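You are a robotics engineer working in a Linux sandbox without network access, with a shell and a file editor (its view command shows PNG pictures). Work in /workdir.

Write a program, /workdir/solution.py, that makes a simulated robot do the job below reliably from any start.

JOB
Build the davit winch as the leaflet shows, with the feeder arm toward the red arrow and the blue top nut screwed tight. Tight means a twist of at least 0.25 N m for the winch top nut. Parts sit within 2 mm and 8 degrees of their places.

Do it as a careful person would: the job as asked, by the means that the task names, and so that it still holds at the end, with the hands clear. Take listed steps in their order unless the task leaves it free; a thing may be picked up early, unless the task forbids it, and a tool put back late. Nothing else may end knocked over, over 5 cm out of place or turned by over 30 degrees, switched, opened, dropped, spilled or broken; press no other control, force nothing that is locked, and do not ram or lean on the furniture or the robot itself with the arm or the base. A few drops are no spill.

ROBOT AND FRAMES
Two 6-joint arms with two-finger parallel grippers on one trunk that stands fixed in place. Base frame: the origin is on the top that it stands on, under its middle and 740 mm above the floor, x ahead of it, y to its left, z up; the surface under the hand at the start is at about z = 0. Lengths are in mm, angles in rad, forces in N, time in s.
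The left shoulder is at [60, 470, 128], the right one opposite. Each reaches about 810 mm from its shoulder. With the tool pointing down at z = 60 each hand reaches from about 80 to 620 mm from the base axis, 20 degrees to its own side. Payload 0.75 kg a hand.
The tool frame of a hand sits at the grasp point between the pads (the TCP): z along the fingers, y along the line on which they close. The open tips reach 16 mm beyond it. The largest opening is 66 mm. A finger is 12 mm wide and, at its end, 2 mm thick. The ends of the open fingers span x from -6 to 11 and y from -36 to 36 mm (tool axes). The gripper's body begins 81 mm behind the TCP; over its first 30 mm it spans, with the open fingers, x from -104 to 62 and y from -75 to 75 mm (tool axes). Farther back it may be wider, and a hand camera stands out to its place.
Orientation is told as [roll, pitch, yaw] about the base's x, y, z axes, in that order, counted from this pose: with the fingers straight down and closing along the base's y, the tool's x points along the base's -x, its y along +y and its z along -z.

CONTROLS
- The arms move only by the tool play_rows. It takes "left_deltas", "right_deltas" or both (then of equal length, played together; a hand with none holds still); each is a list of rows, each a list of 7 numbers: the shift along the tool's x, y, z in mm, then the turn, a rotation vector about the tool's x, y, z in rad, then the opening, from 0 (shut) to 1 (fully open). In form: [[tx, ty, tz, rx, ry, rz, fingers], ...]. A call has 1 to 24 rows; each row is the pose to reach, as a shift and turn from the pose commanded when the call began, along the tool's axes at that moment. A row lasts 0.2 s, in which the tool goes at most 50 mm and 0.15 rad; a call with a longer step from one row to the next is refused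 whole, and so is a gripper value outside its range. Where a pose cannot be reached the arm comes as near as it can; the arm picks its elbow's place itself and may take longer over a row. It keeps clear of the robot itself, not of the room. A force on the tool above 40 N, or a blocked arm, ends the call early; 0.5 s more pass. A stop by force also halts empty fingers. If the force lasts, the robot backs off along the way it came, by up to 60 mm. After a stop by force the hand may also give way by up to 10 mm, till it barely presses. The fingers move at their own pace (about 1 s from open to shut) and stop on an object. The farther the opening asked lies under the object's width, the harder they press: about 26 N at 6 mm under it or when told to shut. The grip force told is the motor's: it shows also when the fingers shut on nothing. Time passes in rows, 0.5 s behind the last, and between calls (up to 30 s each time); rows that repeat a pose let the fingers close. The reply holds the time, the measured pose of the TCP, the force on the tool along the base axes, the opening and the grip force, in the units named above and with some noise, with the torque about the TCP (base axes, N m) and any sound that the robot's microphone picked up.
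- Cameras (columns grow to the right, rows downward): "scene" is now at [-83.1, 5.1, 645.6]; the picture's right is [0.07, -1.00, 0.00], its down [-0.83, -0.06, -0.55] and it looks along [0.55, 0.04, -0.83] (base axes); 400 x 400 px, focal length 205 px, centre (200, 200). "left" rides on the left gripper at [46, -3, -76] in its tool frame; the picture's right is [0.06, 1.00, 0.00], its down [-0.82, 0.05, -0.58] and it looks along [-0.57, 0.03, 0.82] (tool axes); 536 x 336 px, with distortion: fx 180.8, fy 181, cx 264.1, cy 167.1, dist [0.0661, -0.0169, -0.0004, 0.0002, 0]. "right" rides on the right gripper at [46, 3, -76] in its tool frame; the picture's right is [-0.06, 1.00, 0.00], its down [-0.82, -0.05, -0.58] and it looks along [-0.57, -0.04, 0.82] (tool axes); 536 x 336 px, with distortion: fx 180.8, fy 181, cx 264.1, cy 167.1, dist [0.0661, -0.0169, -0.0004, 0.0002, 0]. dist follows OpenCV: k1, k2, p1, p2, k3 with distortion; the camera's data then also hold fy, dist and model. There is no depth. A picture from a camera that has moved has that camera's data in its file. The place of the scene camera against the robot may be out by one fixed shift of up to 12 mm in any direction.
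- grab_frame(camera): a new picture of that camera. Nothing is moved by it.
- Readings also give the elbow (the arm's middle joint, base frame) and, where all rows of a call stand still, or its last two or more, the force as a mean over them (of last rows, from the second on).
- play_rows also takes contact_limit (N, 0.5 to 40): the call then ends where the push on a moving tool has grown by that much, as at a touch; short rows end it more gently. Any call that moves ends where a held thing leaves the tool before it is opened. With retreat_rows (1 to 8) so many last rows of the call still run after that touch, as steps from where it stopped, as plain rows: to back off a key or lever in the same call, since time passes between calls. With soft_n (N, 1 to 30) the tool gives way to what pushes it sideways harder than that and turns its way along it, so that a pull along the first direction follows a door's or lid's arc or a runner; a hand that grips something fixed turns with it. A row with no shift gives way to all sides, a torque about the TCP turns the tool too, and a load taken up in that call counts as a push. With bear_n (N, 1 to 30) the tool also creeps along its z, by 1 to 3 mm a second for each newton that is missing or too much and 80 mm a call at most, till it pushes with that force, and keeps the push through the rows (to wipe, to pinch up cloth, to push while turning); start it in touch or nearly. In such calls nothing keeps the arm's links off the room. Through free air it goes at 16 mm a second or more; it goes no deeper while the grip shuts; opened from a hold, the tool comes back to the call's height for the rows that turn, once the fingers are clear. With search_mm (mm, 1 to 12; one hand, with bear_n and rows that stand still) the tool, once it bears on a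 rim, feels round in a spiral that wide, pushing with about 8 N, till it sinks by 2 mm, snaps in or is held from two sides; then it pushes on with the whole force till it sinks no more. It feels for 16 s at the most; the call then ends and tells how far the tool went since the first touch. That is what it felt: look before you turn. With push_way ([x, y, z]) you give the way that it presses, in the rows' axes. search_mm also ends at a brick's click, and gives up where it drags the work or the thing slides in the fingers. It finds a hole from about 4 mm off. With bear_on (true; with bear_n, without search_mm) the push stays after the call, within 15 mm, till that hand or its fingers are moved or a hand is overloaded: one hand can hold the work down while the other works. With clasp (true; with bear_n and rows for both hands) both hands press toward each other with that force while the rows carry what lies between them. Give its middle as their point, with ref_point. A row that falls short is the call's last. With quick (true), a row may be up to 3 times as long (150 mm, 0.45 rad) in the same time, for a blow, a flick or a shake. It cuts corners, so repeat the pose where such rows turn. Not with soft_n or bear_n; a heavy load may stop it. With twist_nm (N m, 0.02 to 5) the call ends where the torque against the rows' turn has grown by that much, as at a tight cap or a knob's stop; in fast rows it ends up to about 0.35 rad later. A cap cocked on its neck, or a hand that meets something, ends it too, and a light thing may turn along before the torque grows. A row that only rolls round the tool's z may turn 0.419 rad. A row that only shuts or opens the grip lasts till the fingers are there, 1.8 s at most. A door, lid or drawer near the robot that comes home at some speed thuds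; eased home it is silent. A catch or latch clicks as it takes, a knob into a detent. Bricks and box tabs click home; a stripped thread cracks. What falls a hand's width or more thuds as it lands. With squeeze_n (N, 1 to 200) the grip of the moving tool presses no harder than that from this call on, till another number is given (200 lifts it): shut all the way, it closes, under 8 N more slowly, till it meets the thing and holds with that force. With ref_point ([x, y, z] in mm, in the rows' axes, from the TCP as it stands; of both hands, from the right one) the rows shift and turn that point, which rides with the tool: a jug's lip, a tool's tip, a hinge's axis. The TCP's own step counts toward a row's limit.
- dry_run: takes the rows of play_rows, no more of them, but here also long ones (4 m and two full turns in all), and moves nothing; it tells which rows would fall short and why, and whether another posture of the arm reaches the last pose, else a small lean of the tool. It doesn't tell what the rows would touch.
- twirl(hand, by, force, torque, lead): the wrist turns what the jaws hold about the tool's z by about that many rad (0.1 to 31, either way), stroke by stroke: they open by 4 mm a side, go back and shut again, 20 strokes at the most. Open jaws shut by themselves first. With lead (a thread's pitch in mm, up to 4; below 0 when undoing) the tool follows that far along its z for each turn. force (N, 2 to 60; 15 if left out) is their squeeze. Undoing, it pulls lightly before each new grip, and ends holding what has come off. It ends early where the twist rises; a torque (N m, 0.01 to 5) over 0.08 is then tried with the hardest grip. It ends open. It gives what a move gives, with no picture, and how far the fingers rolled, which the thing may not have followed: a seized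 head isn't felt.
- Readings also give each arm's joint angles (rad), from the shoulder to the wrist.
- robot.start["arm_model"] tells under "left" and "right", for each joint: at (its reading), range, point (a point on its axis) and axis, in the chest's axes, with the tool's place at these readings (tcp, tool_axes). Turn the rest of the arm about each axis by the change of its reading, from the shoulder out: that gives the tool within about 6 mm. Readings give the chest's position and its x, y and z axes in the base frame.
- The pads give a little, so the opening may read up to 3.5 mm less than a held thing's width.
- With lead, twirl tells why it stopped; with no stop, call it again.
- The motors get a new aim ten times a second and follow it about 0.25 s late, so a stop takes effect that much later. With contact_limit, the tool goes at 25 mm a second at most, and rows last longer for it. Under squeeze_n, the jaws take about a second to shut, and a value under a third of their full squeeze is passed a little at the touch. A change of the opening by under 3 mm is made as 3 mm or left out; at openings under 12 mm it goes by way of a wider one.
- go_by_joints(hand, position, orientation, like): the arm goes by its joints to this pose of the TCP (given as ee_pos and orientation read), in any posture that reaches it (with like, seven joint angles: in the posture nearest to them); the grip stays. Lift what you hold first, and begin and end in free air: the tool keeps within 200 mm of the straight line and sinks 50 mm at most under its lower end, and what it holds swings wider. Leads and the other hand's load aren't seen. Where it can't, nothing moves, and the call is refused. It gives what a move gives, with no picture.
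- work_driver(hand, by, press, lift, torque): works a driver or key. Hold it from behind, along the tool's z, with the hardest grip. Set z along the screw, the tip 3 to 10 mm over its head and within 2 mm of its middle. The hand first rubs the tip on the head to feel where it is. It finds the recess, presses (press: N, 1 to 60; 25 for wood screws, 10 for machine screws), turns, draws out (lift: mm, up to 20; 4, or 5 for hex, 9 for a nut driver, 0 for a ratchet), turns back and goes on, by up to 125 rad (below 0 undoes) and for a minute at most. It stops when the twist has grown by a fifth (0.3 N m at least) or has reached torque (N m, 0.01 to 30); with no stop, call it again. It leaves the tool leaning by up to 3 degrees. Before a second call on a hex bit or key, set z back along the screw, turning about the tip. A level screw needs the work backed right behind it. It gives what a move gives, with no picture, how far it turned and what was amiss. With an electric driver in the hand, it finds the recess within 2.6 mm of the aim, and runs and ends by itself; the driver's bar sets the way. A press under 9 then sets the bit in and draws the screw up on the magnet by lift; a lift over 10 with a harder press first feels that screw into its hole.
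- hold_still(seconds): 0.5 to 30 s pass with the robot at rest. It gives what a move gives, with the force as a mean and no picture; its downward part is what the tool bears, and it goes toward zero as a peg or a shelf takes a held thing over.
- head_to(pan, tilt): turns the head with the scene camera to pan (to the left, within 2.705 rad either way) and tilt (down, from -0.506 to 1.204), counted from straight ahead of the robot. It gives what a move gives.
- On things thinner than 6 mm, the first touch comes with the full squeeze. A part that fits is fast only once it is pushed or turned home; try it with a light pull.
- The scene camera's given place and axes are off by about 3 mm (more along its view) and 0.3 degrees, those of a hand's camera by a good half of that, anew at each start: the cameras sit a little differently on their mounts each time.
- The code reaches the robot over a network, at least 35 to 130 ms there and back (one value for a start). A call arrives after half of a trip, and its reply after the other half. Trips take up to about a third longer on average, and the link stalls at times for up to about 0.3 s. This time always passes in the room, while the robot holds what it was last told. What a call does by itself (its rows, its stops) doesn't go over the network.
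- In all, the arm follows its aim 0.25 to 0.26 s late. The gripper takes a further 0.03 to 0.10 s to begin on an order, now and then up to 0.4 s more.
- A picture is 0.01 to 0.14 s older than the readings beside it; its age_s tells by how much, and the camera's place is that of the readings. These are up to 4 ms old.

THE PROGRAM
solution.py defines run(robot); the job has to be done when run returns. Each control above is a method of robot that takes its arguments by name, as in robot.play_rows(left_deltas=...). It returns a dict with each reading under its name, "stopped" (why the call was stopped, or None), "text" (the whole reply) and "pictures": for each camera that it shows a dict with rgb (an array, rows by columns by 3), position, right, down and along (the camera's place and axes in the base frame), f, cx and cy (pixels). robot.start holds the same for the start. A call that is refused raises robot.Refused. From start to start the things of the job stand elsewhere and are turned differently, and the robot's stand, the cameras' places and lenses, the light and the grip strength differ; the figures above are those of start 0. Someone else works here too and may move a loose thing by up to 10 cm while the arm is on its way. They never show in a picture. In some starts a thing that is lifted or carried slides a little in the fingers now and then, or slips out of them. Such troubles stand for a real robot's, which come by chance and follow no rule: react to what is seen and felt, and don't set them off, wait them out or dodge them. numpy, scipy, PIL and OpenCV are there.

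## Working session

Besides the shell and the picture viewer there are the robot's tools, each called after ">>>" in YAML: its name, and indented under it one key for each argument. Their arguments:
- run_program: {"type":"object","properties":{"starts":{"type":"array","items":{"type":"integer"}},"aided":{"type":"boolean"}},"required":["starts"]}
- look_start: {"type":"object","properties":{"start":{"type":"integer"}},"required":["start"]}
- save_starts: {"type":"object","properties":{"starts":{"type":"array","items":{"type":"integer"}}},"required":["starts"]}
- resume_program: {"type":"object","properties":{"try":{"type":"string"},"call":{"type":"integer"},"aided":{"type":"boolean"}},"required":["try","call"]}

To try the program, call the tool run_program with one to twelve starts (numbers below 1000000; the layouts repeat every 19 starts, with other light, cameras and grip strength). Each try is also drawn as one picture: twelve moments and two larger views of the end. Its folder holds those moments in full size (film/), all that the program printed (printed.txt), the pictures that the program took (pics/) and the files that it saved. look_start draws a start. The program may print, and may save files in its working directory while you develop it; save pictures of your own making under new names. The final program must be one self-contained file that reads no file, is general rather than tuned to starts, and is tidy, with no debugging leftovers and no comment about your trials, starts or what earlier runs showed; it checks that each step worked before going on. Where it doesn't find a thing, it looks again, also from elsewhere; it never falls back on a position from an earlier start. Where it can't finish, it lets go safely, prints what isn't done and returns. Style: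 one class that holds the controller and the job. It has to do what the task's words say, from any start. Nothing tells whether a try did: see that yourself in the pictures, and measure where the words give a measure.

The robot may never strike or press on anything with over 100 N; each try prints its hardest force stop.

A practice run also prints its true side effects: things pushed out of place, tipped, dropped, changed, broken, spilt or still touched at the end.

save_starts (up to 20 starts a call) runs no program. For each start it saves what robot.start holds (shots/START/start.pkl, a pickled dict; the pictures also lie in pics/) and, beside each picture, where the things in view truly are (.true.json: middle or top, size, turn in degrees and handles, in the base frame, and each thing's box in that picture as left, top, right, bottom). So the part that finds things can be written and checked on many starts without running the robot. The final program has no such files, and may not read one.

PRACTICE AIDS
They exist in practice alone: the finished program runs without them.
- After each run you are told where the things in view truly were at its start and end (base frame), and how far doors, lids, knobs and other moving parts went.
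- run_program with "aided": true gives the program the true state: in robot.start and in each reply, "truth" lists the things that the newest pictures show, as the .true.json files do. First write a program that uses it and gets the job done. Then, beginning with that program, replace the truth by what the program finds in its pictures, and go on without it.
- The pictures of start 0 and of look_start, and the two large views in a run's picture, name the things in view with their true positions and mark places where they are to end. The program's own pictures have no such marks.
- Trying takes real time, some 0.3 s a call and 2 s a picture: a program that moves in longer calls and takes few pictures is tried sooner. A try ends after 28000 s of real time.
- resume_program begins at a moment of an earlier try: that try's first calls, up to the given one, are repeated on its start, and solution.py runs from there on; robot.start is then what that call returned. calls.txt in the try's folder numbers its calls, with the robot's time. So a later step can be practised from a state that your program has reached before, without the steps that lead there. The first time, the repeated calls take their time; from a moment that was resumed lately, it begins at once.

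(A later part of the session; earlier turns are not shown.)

```bash
cd /workdir; ls; wc -l src/* solution.py; ls dev runs | head -100
```

```text
dev
pics
runs
shots
solution.py
src
src_019
src_020
src_021
start0
   150 src/a_geometry.py
   181 src/b_vision.py
   203 src/c_shapes.py
   291 src/d_find.py
   223 src/e_plan.py
   179 src/f_motion.py
   267 src/g_look.py
   382 src/h_job.py
  2030 solution.py
  3906 total
dev:
__pycache__
base0.py
base1.py
build.py
built.py
crop.py
dims.py
dims2.py
e1.py
e2.py
e3.py
ed.py
feels.py
fing.py
gn.py
harness.py
j1.py
j2.py
j3.py
k1.py
kin.py
l1.py
l2.py
l3.py
lg.sh
m1.py
m2.py
mont.py
off.py
p1.py
p2.py
p3.py
p4.py
ped.pkl
ped0.py
ped1.py
ped2.pkl
ped2.py
ped3.py
poses1.py
q.py
r1.py
s1.py
s2.py
s3.py
s3h.py
s4.py
s5.py
slides.py
stats.py
sum.sh
t1.py
t2.py
t3.py
t4.py
t5.py
t6.py
t7.py
t8.py
v1.py
vis0.py
x1.py
x2.py
x3.py
z1.py
z10.py
z11.py
z12.py
z13.py
z14.py
z2.py
z3.py
z4.py
z5.py
z6.py
z7.py
z8.py
z9.py

runs:
002_start1
003_start9
004_start9
005_start9
006_start4
007_start4
008_start14
008_start3
008_start5
009_start0
010_start0
011_start0
012_start0
013_start0
014_start0
014_start1
014_start14
014_start3
014_start4
```

```bash
cd /workdir; cat src/a_geometry* src/c_shapes*
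```

```text
"""Builds the davit winch from the kit on the mat, in the order of the leaflet.

The arms' readings are several millimetres and degrees off, so everything is located by fitting
the known outlines of the pedestal and the parts to the pictures of the hand cameras.
Lengths are in mm, angles in rad; poses are 4 x 4 matrices.
"""
import math
from types import SimpleNamespace as Record

import cv2
import numpy as np
from scipy.spatial.transform import Rotation

TURN = 2 * math.pi
UP = np.array([0.0, 0.0, 1.0])
POINTING_DOWN = np.diag([-1.0, 1.0, -1.0])


# ---------------------------------------------------------------- poses

def rot(axis, angle):
    """Rotation matrix about the x (0), y (1) or z (2) axis."""
    c, s = math.cos(angle), math.sin(angle)
    i, j = (axis + 1) % 3, (axis + 2) % 3
    R = np.eye(3)
    R[i, i], R[i, j], R[j, i], R[j, j] = c, -s, s, c
    return R


def pose(R=None, p=(0, 0, 0)):
    M = np.eye(4)
    if R is not None:
        M[:3, :3] = R
    M[:3, 3] = p
    return M


def upright(p, yaw=0.0):
    return pose(rot(2, yaw), p)


def inverse(M):
    return pose(M[:3, :3].T, -M[:3, :3].T @ M[:3, 3])


def apply(M, points):
    return np.asarray(points) @ M[:3, :3].T + M[:3, 3]


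def shifted(M, by):
    return pose(M[:3, :3], M[:3, 3] + by)


def from_vector(v):
    """Pose from a shift and a rotation vector."""
    return pose(cv2.Rodrigues(np.array(v[3:6], float))[0], v[:3])


def to_vector(M):
    return np.r_[M[:3, 3], Rotation.from_matrix(M[:3, :3]).as_rotvec()]


def skew(v):
    return np.array([[0, -v[2], v[1]], [v[2], 0, -v[0]], [-v[1], v[0], 0]])


def adjoint(M):
    """Carries a small motion (shift, turn) from the frame M to its parent."""
    A = np.zeros((6, 6))
    A[:3, :3] = A[3:, 3:] = M[:3, :3]
    A[:3, 3:] = skew(M[:3, 3]) @ M[:3, :3]
    return A


def wrap(angle, period=TURN):
    return (angle + period / 2) % period - period / 2


def yaw_of(M):
    return math.atan2(M[1, 0], M[0, 0])


def lean_of(M):
    return math.acos(min(1.0, max(-1.0, M[2, 2])))


def heading(angle):
    return np.array([math.cos(angle), math.sin(angle), 0.0])


def tool_axes(yaw, tilt):
    """Fingers pointing down, their tips swung forward by tilt; the camera is behind them."""
    return rot(2, yaw) @ rot(1, -tilt) @ POINTING_DOWN


def block(xs, ys, zs):
    return np.stack(np.meshgrid(xs, ys, zs), -1).reshape(-1, 3).astype(float)


def norm(v):
    return np.linalg.norm(v, axis=-1)


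# ---------------------------------------------------------------- arm kinematics
# Joints: waist, shoulder, elbow, forearm roll, wrist pitch, wrist roll.

WRIST_TO_TOOL = np.array([[0.0, 0, 1], [0, 1, 0], [-1, 0, 0]])


def arm_dimensions(model, chest):
    points = np.array(model['point'], float)
    shoulder, elbow, wrist = points[1], points[3], points[5]
    upper = elbow - shoulder
    return Record(shoulder=shoulder + chest, upper=norm(upper), fore=norm(wrist - elbow),
                  hand=norm(np.array(model['tcp']) - wrist),
                  bend=math.acos(upper[2] / norm(upper)) - model['at'][1],
                  limits=np.array(model['range'])[[0, 1, 3, 4, 5, 6]])


def forward(arm, q):
    """The tool's pose, and a point on and the direction of each joint's axis."""
    waist = rot(2, q[0])
    lean = q[1] + arm.bend
    elbow = arm.shoulder + arm.upper * (waist @ [math.sin(lean), 0, math.cos(lean)])
    fore = waist @ rot(1, q[1] + q[2] - math.pi / 2)
    wrist = elbow + arm.fore * fore[:, 0]
    rolled = fore @ rot(0, q[3])
    hand = rolled @ rot(1, q[4]) @ rot(0, q[5])
    points = np.array([arm.shoulder, arm.shoulder, elbow, wrist, wrist, wrist])
    axes = np.array([UP, waist[:, 1], waist[:, 1], fore[:, 0], rolled[:, 1], hand[:, 0]])
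    return pose(hand @ WRIST_TO_TOOL, wrist + arm.hand * hand[:, 0]), points, axes


def joints_for(arm, tool):
    """Joint angles with the elbow up and the wrist bent down; None if out of reach."""
    x, y, z = tool[:3, 3] - arm.hand * tool[:3, 2] - arm.shoulder
    out, span = math.hypot(x, y), math.sqrt(x * x + y * y + z * z)
    if not 120 < span < arm.upper + arm.fore - 0.5:
        return None
    rise = math.atan2(z, out) + math.acos((arm.upper ** 2 + span ** 2 - arm.fore ** 2) / (2 * arm.upper * span))
    slope = math.atan2(z - arm.upper * math.sin(rise), out - arm.upper * math.cos(rise))
    waist, shoulder = math.atan2(y, x), math.pi / 2 - rise - arm.bend
    W = (rot(2, waist) @ rot(1, -slope)).T @ tool[:3, :3] @ WRIST_TO_TOOL.T
    return np.array([waist, shoulder, math.pi / 2 - slope - shoulder, math.atan2(W[1, 0], -W[2, 0]),
                     math.acos(min(1.0, max(-1.0, W[0, 0]))), math.atan2(W[0, 1], W[0, 2])])


def jacobian(tool, points, axes):
    """Motion of the tool (shift, turn; base axes) for each joint."""
    return np.vstack([np.cross(axes, tool[:3, 3] - points).T, axes.T])
from b_vision import *  #DEV


# ---------------------------------------------------------------- the kit
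# A thing's frame has its origin under its axis. Tiers are (radius, bottom, top), rims (radius, level)
# and prisms (counter-clockwise corners, bottom, top).

MAT, TALLEST = 9.0, 110.0
PADS = np.array([3.0, 0.0, 11.5])
LEAFLET = Record(length=420, foot=-96, ridge=50, height=265)
SOCKET, POCKET = 36.25, 36.2
PLATE = [(90, 85), (-90, 85), (-90, -85), (90, -85)]
ARROW = [(86.65, 0), (64.85, 15.3), (64.85, -15.3)]
POCKET_WALL = np.array([(9, 2.3), (-5.5, 5.3), (-8.7, 3), (-8.7, -3), (-5.5, -5.3), (9, -2.3)])
PLATE_TOP, DISC_TOP, POCKET_TOP, SOCKET_TOP, COLLAR_TOP, POST_TOP = 20.2, 36.0, 43.2, 45.2, 66.8, 161.0
PEDESTAL = [(0, 0, 60, PLATE_TOP, 35), (0, 0, 18.1, 35, COLLAR_TOP), (0, 0, 13.9, COLLAR_TOP, 141),
            (0, 0, 12.5, 141, 153), (0, 0, 11, 153, POST_TOP)]


def hexagon(flats):
    return np.array([flats / math.sqrt(3) * heading(math.pi / 6 + k * math.pi / 3)[:2] for k in range(6)])


def toothed(teeth, root, tip, foot, land, height, first):
    """A gear; foot and land are the shares of a pitch that a tooth takes at root and tip, first is a tooth's angle."""
    pitch = TURN / teeth
    steps = [(root, -foot), (tip, -land), (tip, land), (root, foot)]
    corners = [r * heading(first + (k + share / 2) * pitch)[:2] for k in range(teeth) for r, share in steps]
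    return dict(prisms=[(np.array(corners), 0, height)], period=pitch, yaws=5,
                across=first + TURN / 4 + (np.arange(teeth) + 0.5) * pitch)


def shape(height, radius, hold, face, colour, across=np.radians(np.arange(0, 360, 10)), middle=0.0, **more):
    """A kind of part.

    hold:   the level of the fingertips on it, and its width there
    face:   a ring (level, inner and outer radius) by whose colour it is told, and that colour's range
    across: the hand's yaws, in the part's frame, at which the fingers lie well on it; middle is the pads' x
    tilts:  how far the hand may lean when it takes it
    period: the turn after which it looks the same (0 if round); it is sought at so many yaws within that
    rests:  the level at which it lies in the kit, and holder the tiers of what it stands in there
    bulk:   cylinders (x, radius, bottom, top) that take up its room
    weight: in kg, where it matters to the arm
    shows:  the share of its upper edges that has to show when it is seated
    """
    usual = dict(tiers=[], rims=[], prisms=[], tilts=np.radians([0, 10, 20, 28, 36, 44]), period=0.0, yaws=1, rests=MAT,
                 holder=[], bulk=[(0, radius, 0, height)], weight=0.0, shows=0.45, standing=None)
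    holds = [Record(yaw=yaw, width=width, x=x) for yaw, width, x in np.broadcast(across, hold[1], middle)]
    return Record(height=height, radius=radius, level=hold[0], holds=holds, face=face, colour=np.array(colour),
                  **{**usual, **more})


PAWL = np.array([(8.6, 1.45), (-5.75, 4.9), (-8.5, 2.4), (-8.5, -2.4), (-5.75, -4.9), (8.6, -1.45)])
FEEDER_ARM = np.array([(45.5, -7.4), (45.5, 7.4), (21, 7.4), (21, -7.4)])
JAW_BULK = [(0, 37.5, 0, 4.9), (0, 24, 4.9, 13.6)]
STEEL = [(-0.85, 0.18, 0.01), (1.0, 0.36, 0.18)]
WOOD = [(-0.25, 0.36, -0.26), (0.45, 0.57, -0.08)]
SHAPES = {
    'pawl': shape(19, 9, (9.5, [9.5] * 4 + [17.1] * 2), (19, 0, 3), STEEL, prisms=[(PAWL, 0, 19)], period=TURN,
                  yaws=31, across=np.radians([13.5, -13.5, 166.5, -166.5, 90, -90]), middle=[-3.5] * 4 + [0] * 2,
                  bulk=[(-3.5, 5, 0, 19), (4.5, 4, 0, 19)]),
    'axle': shape(31, 4, (14, 8), (9.3, 7, 10), WOOD, tiers=[(4.05, 1.4, 30.8)], holder=[(11, 0, 9.3)]),
    'large gear': shape(10, 16.1, (2, 32), (10, 5.5, 12.5), [(-0.9, 0.34, -0.62), (0.6, 0.58, -0.16)],
                        rims=[(4.15, 10)], **toothed(16, 13.6, 16.15, 0.69, 0.32, 10, 0.14)),
    'small gear': shape(10, 11.6, (2, 23), (10, 5.2, 8.5), STEEL,
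                        rims=[(4.15, 10)], **toothed(11, 9.1, 11.65, 0.68, 0.32, 10, 0.21)),
    'thrust ring': shape(7.6, 23.5, (1.2, 47), (7.4, 16, 22), [(-0.4, 0.95, -0.2), (0.4, 1.7, 0.12)],
                         tiers=[(23.5, 0, 7.4)], rims=[(14.35, 7.4)]),
    'bearing': shape(15.6, 19.6, (3.5, 39), (15.5, 15.5, 18.5), [(-0.8, 0.1, 0.03), (0.2, 0.35, 0.19)],
                     tiers=[(19.65, 0, 15.5)], rims=[(14.35, 15.5)]),
    'spacer': shape(9, 19, (1.5, 38), (8.9, 15.5, 18), [(0.5, 0.22, 0.0), (1.2, 0.42, 0.16)],
                    tiers=[(19, 0, 8.9)], rims=[(14.35, 8.9)]),
    'drum': shape(79, 59, (64, 56), (79, 21.5, 26.5), STEEL, tiers=[(28, 58, 79)], rims=[(19.92, 79)],
                  bulk=[(0, 59, 0, 42), (0, 48, 42, 53), (0, 28, 53, 79)], weight=0.5),
    'black jaw': shape(13.6, 37, (5.5, 48), (13.4, 16.5, 22.5), [(-0.95, 0.17, 0.07), (-0.35, 0.34, 0.21)],
                       tiers=[(37, 0, 1.9), (24, 4.9, 13.4)], rims=[(15.2, 13.4)], bulk=JAW_BULK),
    'grey jaw': shape(13.6, 37, (5.5, 48), (13.4, 16.5, 22.5), [(-0.15, 0.17, 0.07), (0.7, 0.34, 0.21)],
                      tiers=[(37.5, 3, 4.9), (24, 4.6, 13.4)], rims=[(14.9, 13.4)], bulk=JAW_BULK),
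    'feeder arm': shape(8.3, 21, (2.2, 39.5), (8.3, 15, 19.5), STEEL, tiers=[(20.9, 0, 8.3)], period=TURN, yaws=31,
                        prisms=[(hexagon(24.1), 8.3, 8.3), (FEEDER_ARM, 8.3, 8.3)], rests=38.2, holder=[(18, -29, 0)],
                        bulk=[(0, 21, 0, 8.3), (27, 8, 0, 8.3), (40, 8, -24, 8.3)],
                        across=np.radians([-150, -30, 30, 150])),
    'spindle': shape(97, 10.8, (87.5, 21.6), (34.5, 11, 16.5), WOOD, tiers=[(8.05, 4.2, 85.5), (10.8, 85.5, 96.3)],
                     rims=[(7.85, 97.1)], holder=[(17.9, 0, 34.5)], bulk=[(0, 8, 0, 85.5), (0, 10.8, 85.5, 97)],
                     shows=0.58),
    'top nut': shape(14, 20, (3, 40), (14, 13, 17.5), [(-0.5, -0.25, 0.36), (0.3, 0.18, 0.8)],
                     rims=[(11.6, 14)], **toothed(12, 18.6, 20.1, 0.75, 0.28, 14, 0.19)),
}


def fallen(kind, axis, level, widths, middle, slope=0.0, roll=0.0, **more):
    """A tall part that lies on its side, with its axis at this height and its foot toward x.

    It is held along its length to be stood up, on the end that is ahead of the hand; a third and a fourth width
    are for holding it by its ends.
    """
    standing, half = SHAPES[kind], SHAPES[kind].height / 2
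    lies = pose(rot(1, slope - TURN / 4) @ rot(2, roll), axis * UP) @ pose(p=-half * UP)
    bulk = [(x, min(widths) / 2 + 2, 0, axis + 6) for x in np.linspace(5 - half, half - 5, round(half / 6))]
    form = shape(2 * axis, min(widths) / 2, (level, widths), (axis + 2, 0, 2.5), STEEL,
                 np.radians([0, 180, 90, -90])[:len(widths)], middle, standing=standing, lies=lies, bulk=bulk,
                 tilts=np.radians([10, 28, 36, 44, 50]), **more)
    for hold, turn in zip(form.holds, (np.eye(4), pose(rot(0, math.pi), 2 * half * UP))):
        hold.stands = lies @ turn
    return form


FALLEN = {'pawl': fallen('pawl', 3.42, 0.2, [17.3, 17.3, 19, 19], 0, roll=-1.807, period=TURN, yaws=31),
          'axle': fallen('axle', 4.05, 0.2, [8, 8], [-5.5, 5.5], period=TURN / 2, yaws=20),
          'spindle': fallen('spindle', 9.55, 4.3, [21.6], -45, slope=0.034, period=TURN, yaws=110)}


def step(kind, x, y, seat, *gates, yaw=0.0):
    """A part's place on the pedestal, and the levels from which it is guided on its way down to it."""
    return Record(kind=kind, seat=upright((x, y, seat), yaw), gates=gates)


POST = (POST_TOP, 153, 141)
STEPS = [step('pawl', 0, POCKET, DISC_TOP, POCKET_TOP), step('pawl', 0, -POCKET, DISC_TOP, POCKET_TOP, yaw=math.pi),
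         *[step('axle', side * SOCKET, 0, 36.5, SOCKET_TOP) for side in (1, -1)],
         *[step('large gear', side * SOCKET, 0, 45.8, 67.5) for side in (1, -1)],
         *[step('small gear', side * SOCKET, 0, 55.8, 67.5) for side in (1, -1)],
         step('thrust ring', 0, 0, 67.8, *POST), step('bearing', 0, 0, 75.6, *POST), step('spacer', 0, 0, 91.8, *POST),
         step('bearing', 0, 0, 100.5, *POST), step('drum', 0, 0, 38.5, POST_TOP, 80),
         step('black jaw', 0, 0, 117.5, *POST), step('grey jaw', 0, 0, 131.2, *POST),
         step('feeder arm', 0, 0, 144.3, POST_TOP, 153), step('spindle', 0, 0, 75.5, POST_TOP),
         step('top nut', 0, 0, 159, 172.5)]
THREAD = Record(pitch=2.0, end=153.0, tight=0.25)


def end_edges(edges, eye, way):
    """What shows of an edge round a thing's top (way 1) or bottom (way -1)."""
    return edges if way * (eye[2] - edges[0, 2]) > 0 else facing(edges, eye)


def prism_edges(corners, low, high, eye):
    if len(corners) > 8 or low == high:
        return loop(corners, high, 3.5, 0.25)
    edges = [end_edges(loop(corners, z, 1.2, 0.2), eye, way) for z, way in ((high, 1), (low, -1))]
    sides = np.roll(corners, -1, 0) - corners
    shows = sides[:, 1] * (eye[0] - corners[:, 0]) - sides[:, 0] * (eye[1] - corners[:, 1]) > 0
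    for corner in corners[shows != np.roll(shows, 1)]:
        edges.append(segment([*corner, low], [*corner, high], 12, 0.07))
    return np.vstack(edges)


def part_outline(form, eye, tiers=()):
    """The edges of a part that show from the eye; further tiers are those of its holder."""
    if form.standing:
        edges = part_outline(form.standing, apply(inverse(form.lies), eye))
        return np.c_[apply(form.lies, edges[:, :3]), edges[:, 3:] @ form.lies[:3, :3].T]
    tiers = list(form.tiers) + list(tiers)
    edges = [rim(radius, z) for radius, z in form.rims] + [prism_edges(*prism, eye) for prism in form.prisms]
    for radius, low, high in tiers:
        edges += [end_edges(rim(radius, high), eye, 1), end_edges(rim(radius, low), eye, -1),
                  flanks(radius, low, high, eye, count=int(np.clip((high - low) / 1.8, 1, 18)))]
    edges = np.vstack(edges)
    hidden = behind(edges[:, :3], eye, [(0, 0, *tier) for tier in tiers])
    for radius, low, high in tiers:
        hidden |= (norm(edges[:, :2]) < radius - 1) & (edges[:, 2] > low - 0.1) & (edges[:, 2] < high - 0.1)
    return edges[~hidden]


PEDESTAL_EDGES = np.vstack(
    [loop(PLATE, PLATE_TOP, 9, 0.06), loop(ARROW, PLATE_TOP, 5), rim(8.35, POST_TOP, count=24),
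     rim(10.8, POST_TOP, count=24), rim(18.1, COLLAR_TOP, count=24)]
    + [rim(radius, SOCKET_TOP, (side * SOCKET, 0)) for side in (1, -1) for radius in (4.2, 8.42)]
    + [loop(side * (POCKET_WALL + (0, POCKET)), POCKET_TOP, 3.5, 0.25) for side in (1, -1)])


def pedestal_outline(eye, covers=()):
    """The edges of the pedestal that show; covers are the cylinders of what stands on or before it."""
    edges = np.vstack([PEDESTAL_EDGES, rim(60, 34.7), facing(rim(60, PLATE_TOP), eye),
                       flanks(18.1, DISC_TOP, COLLAR_TOP, eye, count=6), flanks(13.9, COLLAR_TOP, 141, eye, count=14)])
    hidden = behind(edges[:, :3], eye, PEDESTAL, 0.8)
    for x, y, radius, low, high in covers:
        hidden |= behind(edges[:, :3], eye, [(x, y, radius, low, high)], 1.5)
        hidden |= (norm(edges[:, :2] - (x, y)) < radius + 0.5) & (edges[:, 2] > low - 1) & (edges[:, 2] < high + 0.5)
    return edges[~hidden]


# ---------------------------------------------------------------- the gripper (tool frame)

def finger_outline(gap):
    edges = []
    for side in (1, -1):
        near, far, inner, back, outer = [(x, side * (gap / 2 + y), z) for x, y, z in (
            (8.1, 0, 15.1), (-1.6, 0, 15.1), (-17.6, 4.33, -30.9), (8.1, 2.48, 15.1), (14.6, 14.85, -15.9))]
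        edges += [segment(near, far, 6, 0.2), segment(far, inner, 14, 0.05), segment(back, outer, 14, 0.05)]
    return np.vstack(edges)


FINGER_TIP = np.array([(8.1, 0, 15.1), (-1.6, 0, 15.1), (8.1, 2.5, 15.1), (-17.6, 4.3, -30.9), (14.6, 15, -15.9),
                       (17, 0, -16), (25, 2, -45), (-25, 4, -55)])
FINGER_ROOT = np.array([(16, 9, -16), (14.6, 15, -15.9), (17, 40, -38), (24, 45, -50), (30, 3, -62), (-27, 5, -66),
                        (27, 45, -70)])


def mask_fingers(view, mount, gap):
    for side in (1, -1):
        for piece in (FINGER_TIP, FINGER_ROOT):
            blot(view, apply(inverse(mount), (piece + (0, gap / 2, 0)) * (1, side, 1)), 3)
    view.blind[int(view.centre[1] + 0.85 * view.focal[1]):] = 1
```

```bash
cd /workdir; cat src/b_vision* src/d_find*
```

```text
from a_geometry import *  #DEV


# ---------------------------------------------------------------- cameras

def camera_pose(picture):
    U, _, V = np.linalg.svd(np.c_[picture['right'], picture['down'], picture['along']])
    return pose(U @ V, picture['position'])


def make_view(picture):
    rgb = np.asarray(picture['rgb'], np.uint8)
    return Record(rgb=rgb, soft=cv2.GaussianBlur(rgb.astype(np.float32), (0, 0), 0.6),
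                  focal=np.array([picture['f'], picture.get('fy', picture['f'])], float),
                  centre=np.array([picture['cx'], picture['cy']], float),
                  dist=np.array(picture.get('dist', np.zeros(5)), float),
                  camera=camera_pose(picture), blind=np.zeros(rgb.shape[:2], np.uint8))


def project(view, points):
    """Pixels of points that are given in the camera's frame."""
    depth = np.maximum(points[..., 2], 1e-3)
    x, y = points[..., 0] / depth, points[..., 1] / depth
    k1, k2, p1, p2, k3 = view.dist
    r2 = np.minimum(x * x + y * y, 3.2)
    k = 1 + r2 * (k1 + r2 * (k2 + r2 * k3))
    near = r2 < 3.2
    u = x * k + near * (2 * p1 * x * y + p2 * (r2 + 2 * x * x))
    v = y * k + near * (p1 * (r2 + 2 * y * y) + 2 * p2 * x * y)
    return np.stack([u, v], -1) * view.focal + view.centre


def pixels_of(view, points):
    return project(view, apply(inverse(view.camera), points))


def on_plane(view, pixels, z):
    """Where the rays of these pixels meet the level z."""
    K = np.array([[view.focal[0], 0, view.centre[0]], [0, view.focal[1], view.centre[1]], [0, 0, 1]])
    flat = cv2.undistortPoints(np.array(pixels, float).reshape(-1, 1, 2), K, view.dist).reshape(-1, 2)
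    rays = np.c_[flat, np.ones(len(flat))] @ view.camera[:3, :3].T
    eye = view.camera[:3, 3]
    return eye + rays * ((z - eye[2]) / np.minimum(rays[:, 2], -1e-3))[:, None]


def in_sight(view, uv, margin=3):
    h, w = view.blind.shape
    ok = (uv[..., 0] > margin) & (uv[..., 0] < w - 1 - margin) & (uv[..., 1] > margin) & (uv[..., 1] < h - 1 - margin)
    at = np.round(uv[ok]).astype(int)
    ok[ok] = view.blind[at[:, 1], at[:, 0]] == 0
    return ok


def sample(image, uv):
    uv = np.clip(uv, -1000, 2000).astype(np.float32)
    grid = uv if uv.ndim == 3 else uv[:, None]
    values = cv2.remap(image, grid, None, cv2.INTER_LINEAR, borderMode=cv2.BORDER_REPLICATE)
    return values if uv.ndim == 3 else values[:, 0]


def blot(view, points, grow):
    """Marks the convex hull of these points (camera's frame) as hidden."""
    hull = cv2.convexHull(np.clip(np.round(project(view, points)), -3000, 3000).astype(np.int32))
    cv2.fillConvexPoly(view.blind, hull, 1)
    cv2.polylines(view.blind, [hull], True, 1, grow)


def tints(rgb):
    """How green, how warm and how red each pixel is, whatever its brightness."""
    r, g, b = rgb[..., 0], rgb[..., 1], rgb[..., 2]
    level = (r + g + b) / 3 + 8
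    return np.stack([(g - (r + b) / 2) / level, (r - b) / level, (r - g) / level], -1)


# ---------------------------------------------------------------- outlines
# An outline is an array of rows: a point on an edge and the edge's direction there.

def rim(radius, z, centre=(0, 0), count=None):
    count = count or int(np.clip(radius * 2.2, 16, 56))
    a = (np.arange(count) + 0.5) * 2 * math.pi / count
    return np.c_[centre[0] + radius * np.cos(a), centre[1] + radius * np.sin(a), np.full(count, z),
                 -np.sin(a), np.cos(a), 0 * a]


def segment(a, b, count, skip=0.12):
    a, b = np.array(a, float), np.array(b, float)
    along = np.linspace(skip, 1 - skip, count)[:, None] if count > 1 else np.array([[0.5]])
    return np.c_[a + (b - a) * along, np.tile((b - a) / norm(b - a), (count, 1))]


def loop(corners, z, spacing, skip=0.12):
    corners = np.c_[np.array(corners, float), np.full(len(corners), z)]
    return np.vstack([segment(a, b, max(1, round(norm(b - a) / spacing)), skip)
                      for a, b in zip(corners, np.roll(corners, -1, 0))])


def flanks(radius, low, high, eye, centre=(0, 0), count=8):
    """The two lines where an upright cylinder turns away from the eye."""
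    away = eye[:2] - centre
    middle, half = math.atan2(away[1], away[0]), math.acos(min(1.0, radius / max(norm(away), 1e-6)))
    feet = [np.r_[centre, 0] + radius * heading(middle + side * half) for side in (1, -1)]
    return np.vstack([segment(foot + low * UP, foot + high * UP, count) for foot in feet])


def facing(edges, eye, sign=1):
    """Those points of a counter-clockwise edge whose outer wall faces the eye (or faces away)."""
    outward = np.c_[edges[:, 4], -edges[:, 3]]
    return edges[sign * ((eye[:2] - edges[:, :2]) * outward).sum(1) > 0]


def behind(points, eye, cylinders, pad=0.0):
    """Which points are hidden by upright cylinders, each given as (x, y, radius, bottom, top)."""
    way = eye - points
    rise = np.where(abs(way[:, 2]) < 1e-6, 1e-6, way[:, 2])
    hidden = np.zeros(len(points), bool)
    for x, y, radius, low, high in cylinders:
        a, b = (low + 0.3 - points[:, 2]) / rise, (high - 0.3 - points[:, 2]) / rise
        enter, leave = np.maximum(np.minimum(a, b), 0), np.minimum(np.maximum(a, b), 1)
        off = points[:, :2] - (x, y)
        t = np.clip(-(off * way[:, :2]).sum(1) / ((way[:, :2] ** 2).sum(1) + 1e-9), enter, np.maximum(enter, leave))
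        own = (norm(off) < radius + 0.5) & (points[:, 2] > low - 0.5) & (points[:, 2] < high + 0.5)
        hidden |= (leave > enter) & (norm(off + t[:, None] * way[:, :2]) < np.where(own, radius - 0.2, radius + pad))
    return hidden


def nearest_edges(view, uv, normals, reach):
    """For each pixel: the offset to the likeliest edge along its normal, and that edge's contrast."""
    steps = np.arange(-reach - 1, reach + 1.01, 0.5)
    colours = sample(view.soft, uv[:, None] + steps[None, :, None] * normals[:, None])
    slope = norm(colours[:, 2:] - colours[:, :-2])
    steps = steps[1:-1]
    inner = slope[:, 1:-1]
    merit = inner * ((inner >= slope[:, :-2]) & (inner >= slope[:, 2:])) * np.exp(-(steps[1:-1] / reach) ** 2)
    rows, best = np.arange(len(uv)), merit.argmax(1) + 1
    a, b, c = slope[rows, best - 1], slope[rows, best], slope[rows, best + 1]
    offsets = steps[best] + 0.5 * np.clip(0.5 * (a - c) / np.minimum(a - 2 * b + c, -1e-6), -0.5, 0.5)
    level = colours[rows, best + 1].mean(1) + 25
    return offsets, np.where(merit.max(1) > 0, b / level, 0)


def fit_outline(view, outline, seen_at, spread, reaches, first=None, frame=None):
    """Fits a pose in the camera's frame so that the outline lies on the picture's edges.

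    outline(eye) gives the edges that show from the eye's place. seen_at is the expected pose, and spread
    its covariance for small motions of frame (the thing's own frame unless another is given).
    """
    frame = seen_at if frame is None else frame
    within = inverse(frame) @ seen_at
    motion = np.zeros(6) if first is None else to_vector(inverse(frame) @ first @ inverse(within))
    prior = np.linalg.inv(spread)
    result = Record(pose=seen_at, spread=spread, support=0.0, count=0)
    for reach in reaches:
        M = frame @ from_vector(motion) @ within
        edges = outline(inverse(M)[:3, 3])
        points = apply(M, edges[:, :3])
        uv = project(view, points)
        ok = (points[:, 2] > 15) & in_sight(view, uv)
        if ok.sum() < 6:
            return result
        edges, points, uv = edges[ok], points[ok], uv[ok]
        along = project(view, points + 0.2 * edges[:, 3:6] @ M[:3, :3].T) - uv
        normals = np.c_[-along[:, 1], along[:, 0]] / (norm(along)[:, None] + 1e-9)
        offsets, contrast = nearest_edges(view, uv, normals, reach)
        pull = np.stack([((project(view, points + 0.05 * axis) - uv) * normals).sum(1) / 0.05
                         for axis in frame[:3, :3].T], 1)
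        J = np.c_[pull, np.cross(apply(inverse(frame), points) - motion[:3], pull)]
        trust = np.clip((contrast - 0.04) / 0.16, 0, 1) / 0.6 ** 2
        step = np.zeros(6)
        for scale in max(0.45, reach / 5) * np.array([2.5, 1.6, 1, 1]):
            weight = trust / (1 + ((offsets - J @ step) / scale) ** 2) ** 2
            information = J.T @ (weight[:, None] * J) + prior
            step = np.linalg.solve(information, J.T @ (weight * offsets) - prior @ motion)
        motion = motion + step
        agrees = (abs(offsets - J @ step) < 0.8) & (contrast > 0.07)
        result = Record(pose=frame @ from_vector(motion) @ within, spread=np.linalg.inv(information),
                        support=float(agrees.mean()), count=int(agrees.sum()))
    return result


def spread_of(shift, turn):
    return np.diag(np.r_[np.broadcast_to(shift, 3), np.broadcast_to(turn, 3)] ** 2)
from c_shapes import *  #DEV


# ---------------------------------------------------------------- coarse search in a picture

def from_above(view, centre, z, half, step):
    """The picture redrawn as a map of the level z (rows along y, columns along x), and where it shows anything."""
    ticks = np.arange(-round(half / step), round(half / step) + 1) * step
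    places = np.stack([*np.meshgrid(centre[0] + ticks, centre[1] + ticks), np.full((len(ticks),) * 2, z)], -1)
    points = apply(inverse(view.camera), places)
    uv = project(view, points)
    return Record(rgb=sample(view.soft, uv), places=places, step=step, shown=(points[..., 2] > 15) & in_sight(view, uv))


def greenness(rgb):
    return np.clip((rgb[..., 1] - rgb[..., 0]) / (rgb[..., 1] + 6) / 0.12 - 0.4, 0, 1) * (rgb[..., 1] > 0.92 * rgb[..., 2])


def slide(image, kernel):
    return cv2.filter2D(image.astype(np.float32), -1, kernel.astype(np.float32), borderType=cv2.BORDER_CONSTANT)


def spot_pedestal(view, centre, half, yaws):
    """The pose at which grey plate, bronze disc, red arrow and the mat around them match best, and the match."""
    chart = from_above(view, centre, PLATE_TOP + 4, half + 130, 3.0)
    _, warm, red = np.moveaxis(tints(chart.rgb), -1, 0)
    green = greenness(chart.rgb)
    arrow = np.clip((red - 0.55) / 0.3, 0, 1)
    bronze = np.clip((warm - 0.25) / 0.25, 0, 1) * (1 - arrow)
    grey = np.clip(1.5 - (abs(warm) + abs(red)) / 0.3, 0, 1) * (1 - green) * (chart.rgb.mean(-1) > 45)
    ticks = np.arange(-44, 45) * chart.step
    cells = np.stack(np.meshgrid(ticks, ticks), -1)
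    best = (-1.0, None)
    for yaw in yaws:
        x, y = np.moveaxis(cells @ rot(2, yaw)[:2, :2], -1, 0)
        beyond, radius = np.maximum(abs(x) - 90, abs(y) - 85), np.hypot(x, y)
        regions = [(bronze, radius < 56, 0.25), (grey, (radius > 66) & (beyond < -2), 0.35),
                   (green, (beyond > 3) & (beyond < 18), 0.3), (arrow, np.hypot(x - 72, y) < 9, 0.1)]
        match = sum(weight * slide(look * chart.shown, region)
                    / np.maximum(slide(chart.shown, region), 0.6 * region.sum()) for look, region, weight in regions)
        at = np.unravel_index(match.argmax(), match.shape)
        if match[at] > best[0]:
            best = (float(match[at]), upright([*chart.places[at][:2], 0], yaw))
    return best[1], best[0]


def spot_mat(view, pedestal):
    """The mat's pose and half sides, from the green that lies around the pedestal."""
    chart = from_above(view, pedestal[:2, 3], MAT, 600, 4.0)
    green = ((greenness(chart.rgb) > 0.6) & chart.shown).astype(np.uint8)
    green = cv2.morphologyEx(green, cv2.MORPH_OPEN, np.ones((3, 3), np.uint8))
    around = norm(chart.places[..., :2] - pedestal[:2, 3]) < 115
    pieces = cv2.connectedComponents(cv2.dilate(green | around, np.ones((5, 5), np.uint8)))[1]
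    mat = (pieces == pieces[around][0]) & (green > 0)
    centre, sides, angle = cv2.minAreaRect(chart.places[mat][:, :2].astype(np.float32))
    return Record(place=upright([*centre, MAT], math.radians(angle)), half=np.array(sides) / 2)


def spot_leaflet(view, mat):
    """The pose at which the standing leaflet's printed face matches best, and the match."""
    _, warm, red = np.moveaxis(tints(view.soft), -1, 0)
    grey = view.soft.mean(-1)
    level = cv2.blur(grey, (7, 7))
    paper = np.clip((0.36 - warm) / 0.1, 0, 1) * np.clip((red + 0.12) / 0.08, 0, 1) * np.clip(level / 25 - 2, 0, 1)
    printed = paper * np.clip(cv2.blur(abs(grey - level), (7, 7)) / (level + 10) / 0.06, 0, 1)
    looks = np.dstack([printed, paper]).astype(np.float32)
    long, high = np.linspace(-0.95, 0.95, 9), np.linspace(0.05, 0.95, 5)
    inside = block(long, high, (0,))
    outside = np.vstack([block(long, (-0.07, 1.07), (0,)), block((-1.08, 1.08), high, (0,))])
    along, up, _ = np.vstack([inside, outside]).T
    face = np.c_[along * LEAFLET.length / 2, LEAFLET.foot + up * (LEAFLET.ridge - LEAFLET.foot), up * LEAFLET.height]

    def best_of(centre, half, step, yaws):
        ticks = np.arange(-half, half + 1, step)
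        places = block(centre[0] + ticks, centre[1] + ticks, (0,))
        matches = []
        for yaw in yaws:
            seen = sample(looks, pixels_of(view, places[:, None] + face @ rot(2, yaw).T))
            fronts = (mat.place[:3, 3] - places) @ heading(yaw - math.pi / 2) > -LEAFLET.foot
            matches.append((seen[:, :len(inside), 0].mean(1) - 0.6 * seen[:, len(inside):, 1].mean(1)) * fronts)
        i, j = np.unravel_index(np.argmax(matches), np.shape(matches))
        return upright(places[j], yaws[i]), float(matches[i][j])

    place, _ = best_of(mat.place[:2, 3], 440, 20, yaw_of(mat.place) + np.radians(
        [side + off for side in (0, 90, 180, 270) for off in (-8, 0, 8)]))
    place, match = best_of(place[:2, 3], 60, 4, yaw_of(place) + np.radians(np.arange(-8, 8.1, 1)))
    corners = [(side * LEAFLET.length / 2, y, z) for y, z, sides in (
        (LEAFLET.foot, 2, (-1, 1)), (LEAFLET.ridge, LEAFLET.height, (1, -1))) for side in sides]
    edges = np.vstack([segment(a, b, 25, 0.05) for a, b in zip(corners, corners[1:] + corners[:1])])
    fit = fit_outline(view, lambda eye: edges, inverse(view.camera) @ place, spread_of((15, 15, 3), (0.005, 0.005, 0.04)),
                      (5, 4, 3, 2))
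    place = view.camera @ fit.pose
    return upright([*place[:2, 3], 0], yaw_of(place)), match


def colour_code(rgb):
    """Brightness, red over green and blue over green, as logarithms."""
    r, g, b = np.moveaxis(np.log(rgb + 8), -1, 0)
    return np.stack([(r + g + b) / 3, r - g, b - g], -1)


def flat_outline(form, eye):
    """Points and directions of the edges by which a part is told, as they fall on the level of its face."""
    z = form.face[0]
    if not form.standing:
        edges = part_outline(form, 1e4 * UP, form.holder)
        edges = edges[(abs(edges[:, 2] - z) < 0.3) & (edges[:, 5] == 0)]
        return edges[:, :2], edges[:, 3:5]
    edges = part_outline(form, eye)
    a, b = [(eye + (points - eye) * (z - eye[2]) / (points[:, 2:] - eye[2]))[:, :2]
            for points in (edges[:, :3], edges[:, :3] + 0.1 * edges[:, 3:])]
    return a, (b - a) / (norm(b - a)[:, None] + 1e-9)


def spot_part(view, form, centre, half, level, most=3):
    """Poses at which the face of such a part matches the picture best, each with its match."""
    step = 0.8 if max(form.radius, form.yaws / 4) < 18 else 1.25
    z, inner, outer = form.face
    yaws = np.arange(form.yaws) * form.period / form.yaws
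    outlines = [flat_outline(form, (view.camera[:3, 3] - (*centre, level)) @ rot(2, yaw)) for yaw in yaws]
    size = int(max(norm(points).max() for points, _ in outlines) / step) + 2
    chart = from_above(view, centre, level + z, half + size * step, step)
    around = from_above(view, centre, MAT, half + 90, 4.0)
    mat = around.shown & (greenness(around.rgb) > 0.9)
    if mat.sum() < 30:
        return []
    code = colour_code(chart.rgb)
    slope = cv2.Sobel(code, -1, 1, 0, scale=0.25 / step) + 1j * cv2.Sobel(code, -1, 0, 1, scale=0.25 / step)
    field = (slope ** 2 * (1, 3, 3)).sum(-1) * chart.shown
    field = cv2.GaussianBlur(np.dstack([field.real, field.imag]) / (abs(field) + 0.012)[..., None], (0, 0), 0.7)
    radius = np.hypot(*np.mgrid[-size:size + 1, -size:size + 1]) * step
    face = (radius >= inner) & (radius <= outer)
    share = slide(chart.shown, face) / face.sum()
    ground = np.median(colour_code(around.rgb[mat]), 0)
    colour = slide((code - ground) * chart.shown[..., None], face) / (face.sum() * np.maximum(share, 0.05))[..., None]
    misfit = norm((colour - np.clip(colour, *form.colour)) * (2, 4, 4))
    best, turn = np.full(share.shape, -1.0), np.zeros(share.shape)
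    for yaw, (points, ways) in zip(yaws, outlines):
        R = rot(2, yaw)[:2, :2]
        at, way = np.round(points @ R.T / step).astype(int) + size, ways @ R.T
        kernel = np.zeros(face.shape, complex)
        np.add.at(kernel, (at[:, 1], at[:, 0]), -(way[:, 0] + 1j * way[:, 1]) ** 2 / len(points))
        match = slide(field[..., 0], kernel.real) + slide(field[..., 1], kernel.imag)
        turn[match > best], best = yaw, np.maximum(best, match)
    best = np.where((share > 0.6) & (norm(chart.places[..., :2] - centre[:2]) < half), best - misfit, -1)
    found = []
    while len(found) < most and best.max() > 0.15:
        at = np.unravel_index(best.argmax(), best.shape)
        found.append(Record(place=upright([*chart.places[at][:2], level], turn[at]), match=best[at]))
        best[norm(chart.places - chart.places[at]) < outer + 5] = -1
    return found


# ---------------------------------------------------------------- how far the arms are from their readings
# The errors are: six joint offsets, the give of five joints under weight, a shift of the arm's foot, six joint
# offsets that are forgotten as the arm moves on, and the shift and turn of the loose part that is being watched.

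ERROR_SPREAD = np.r_[0.02, 0.012, 0.012, 0.035, 0.035, 0.045, np.full(5, 0.006), 14.0, 14.0, 2.0,
                     0.0012, 0.0012, 0.0012, 0.002, 0.002, 0.002, np.zeros(3)]
FOOT, PASSING, WATCHED = slice(11, 14), slice(14, 20), slice(20, 23)


def joint_loads(arm, q):
    """How heavily the arm's own weight bears on each joint; about 1 is usual."""
    tool, points, axes = forward(arm, q)
    places = [(points[1] + points[2]) / 2, (points[2] + points[3]) / 2, (points[3] + tool[:3, 3]) / 2]
    loads = np.zeros(6)
    for place, mass, joints in zip(places, (0.8, 0.7, 1.0), (2, 4, 6)):
        loads[:joints] -= mass * (np.cross(place - points, UP) * axes).sum(1)[:joints]
    return loads / [1, 600, 400, 100, 100, 100]


def joint_errors(arm, q):
    """Matrix that turns the errors into joint angles at this posture."""
    return np.hstack([np.eye(6), np.diag(joint_loads(arm, q))[:, 1:], np.zeros((6, 3)), np.eye(6), np.zeros((6, 3))])


def true_pose(arm, q, read):
    """Where the tool truly is, and how it moves (shift, turn; base axes) with each of the errors."""
    E = joint_errors(arm, q)
    tool, points, axes = forward(arm, q + E @ arm.errors)
    G = jacobian(tool, points, axes) @ E
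    G[:3, FOOT] = np.eye(3)
    return shifted(tool @ inverse(forward(arm, q)[0]) @ read, arm.errors[FOOT]), G


def within_reach(arm, tool):
    """The joint angles for this true pose; where the arm is a little short, the hand leans about the TCP."""
    tool = shifted(tool, -arm.errors[FOOT])
    for _ in range(30):
        wrist = tool[:3, 3] - arm.hand * tool[:3, 2] - arm.shoulder
        if norm(wrist) > arm.upper + arm.fore - 2:
            axis = np.cross(tool[:3, 2], wrist)
            tool = pose(cv2.Rodrigues(0.01 * axis / norm(axis))[0] @ tool[:3, :3], tool[:3, 3])
    return joints_for(arm, tool)


def readings_for(arm, tool):
    """The joint readings at which the tool truly has this pose; None if out of reach."""
    q = within_reach(arm, tool)
    if q is None:
        return None
    guess = q - arm.errors[:6]
    return q - joint_errors(arm, guess) @ arm.errors


def depth_doubt(form, seen_at):
    """A small part's distance is hard to tell from its size: the spread along the ray, in the part's frame."""
    ray = inverse(seen_at)[:3, 3] - form.height / 2 * UP
    along = np.r_[ray * (0.003 + 0.0011 * norm(ray) / max(form.radius, form.height / 3)), 0, 0, 0]
    return np.outer(along, along)


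def play_in_grip(arm, shift, turn):
    """The spread of a held part's pose, from its play about the pads along the tool's axes."""
    carry = adjoint(inverse(arm.grip) @ pose(p=PADS))
    spin = np.max(turn) * (3 if 0 < arm.held.form.period < TURN else 0.5)
    return carry @ spread_of(shift, turn) @ carry.T + spread_of(0.01, (1e-4, 1e-4, spin))


def observe(arm, view, outline, place, reaches, least, first=None, form=None):
    """Fits the pedestal or a part that is expected at place, and refines the errors from it. None if it doesn't fit."""
    tool, G = true_pose(arm, view.joints, view.read)
    camera = tool @ arm.mount
    expected = inverse(camera) @ place
    G = -adjoint(inverse(place) @ pose(p=tool[:3, 3])) @ G
    jitter = adjoint(inverse(place) @ camera)
    noise = jitter @ spread_of(0.1, 0.0007) @ jitter.T
    if form:
        G[[0, 1, 5], WATCHED] = np.eye(3)
        noise += depth_doubt(form, expected) + spread_of((0.1, 0.1, 0.15), (0.006, 0.006, 0.01))
    total = G @ arm.doubt @ G.T + noise
    fit = fit_outline(view, outline, expected, total, reaches, None if first is None else inverse(camera) @ first)
    if fit.support < least[0] or fit.count < least[1]:
        return None
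    surprise = np.linalg.solve(total, to_vector(inverse(expected) @ fit.pose))
    gain = np.linalg.solve(total, G @ arm.doubt).T
    fit.errors = arm.errors + arm.doubt @ G.T @ surprise
    fit.doubt = arm.doubt - gain @ (total - 3 * fit.spread @ np.linalg.solve(total + 2 * fit.spread, total)) @ gain.T
    fit.doubt = (fit.doubt + fit.doubt.T) / 2
    x, y, yaw = fit.errors[WATCHED]
    fit.place, fit.errors[WATCHED] = place @ upright((x, y, 0), yaw), 0
    fit.oddness = math.sqrt(max(0.0, surprise @ total @ surprise))
    return fit


def watch_anew(arm, form, doubt):
    """Starts to watch a part whose place is known to about doubt."""
    arm.doubt[WATCHED] = arm.doubt[:, WATCHED] = 0
    arm.doubt[WATCHED, WATCHED] = np.diag([doubt, doubt, 0.15 if form.period else 1e-4]) ** 2


def forget(arm, travel):
    """The passing errors fade with the angle that the joints have travelled."""
    keep = np.ones(len(ERROR_SPREAD))
    keep[PASSING] = np.exp(-abs(travel) / 0.15 - norm(travel) / 0.6 - 0.02)
    arm.errors = arm.errors * keep
    arm.doubt = arm.doubt * np.outer(keep, keep) + np.diag((1 - keep ** 2) * ERROR_SPREAD ** 2)


# ---------------------------------------------------------------- how far the joints end from their commands
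# For each joint: a constant, the sag under load, the friction, its growth with load, and the sag under a held part.

USUAL_LAGS = np.array([[0, 0, 2.5, 0, 0], [8.5, 15, 13, 8, 12], [0, 0, 7, 0, 6],
                       [0, 0, 4, 0, 0], [1.5, 7, 3.2, 0, 0], [0, 0, 3.5, 0, 0]]) / 1000
LAG_SPREAD = np.array([[1, 0, 1.5, 0, 0], [3, 5, 2, 3, 12], [3, 3, 2, 0, 12],
                       [4, 4, 2, 0, 8], [3, 4, 1.5, 0, 12], [3, 0, 1.5, 0, 0]]) / 1000
LAG_NOISE = np.array([2, 4, 4, 4, 4, 4]) / 1000


def lag_terms(arm, q, way):
    load = joint_loads(arm, q) - (0, 1.1, 0, 0, 0, 0)
    return np.c_[np.ones(6), load, -way * np.ones(6), -way * load, np.full(6, arm.held.form.weight if arm.held else 0)]


def lag_at(arm, q, way):
    """How far each joint ends beyond its command when it gets to q going up (1) or down (-1)."""
    return (lag_terms(arm, q, way) * arm.lags).sum(1)


def learn_lags(arm, lag, moved):
    """Refines the lags of the joints that have just moved freely."""
    terms = lag_terms(arm, arm.q, np.sign(moved))
    for j in np.flatnonzero(abs(moved) > 0.008):
        arm.lag_doubt[j, 0, 0] += 0.0005 ** 2
        link = arm.lag_doubt[j] @ terms[j]
        total = terms[j] @ link + LAG_NOISE[j] ** 2
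        surprise = lag[j] - terms[j] @ arm.lags[j]
        total = max(total, surprise ** 2 / 4)
        arm.lags[j] += link * surprise / total
        arm.lag_doubt[j] -= np.outer(link, link) / total
```

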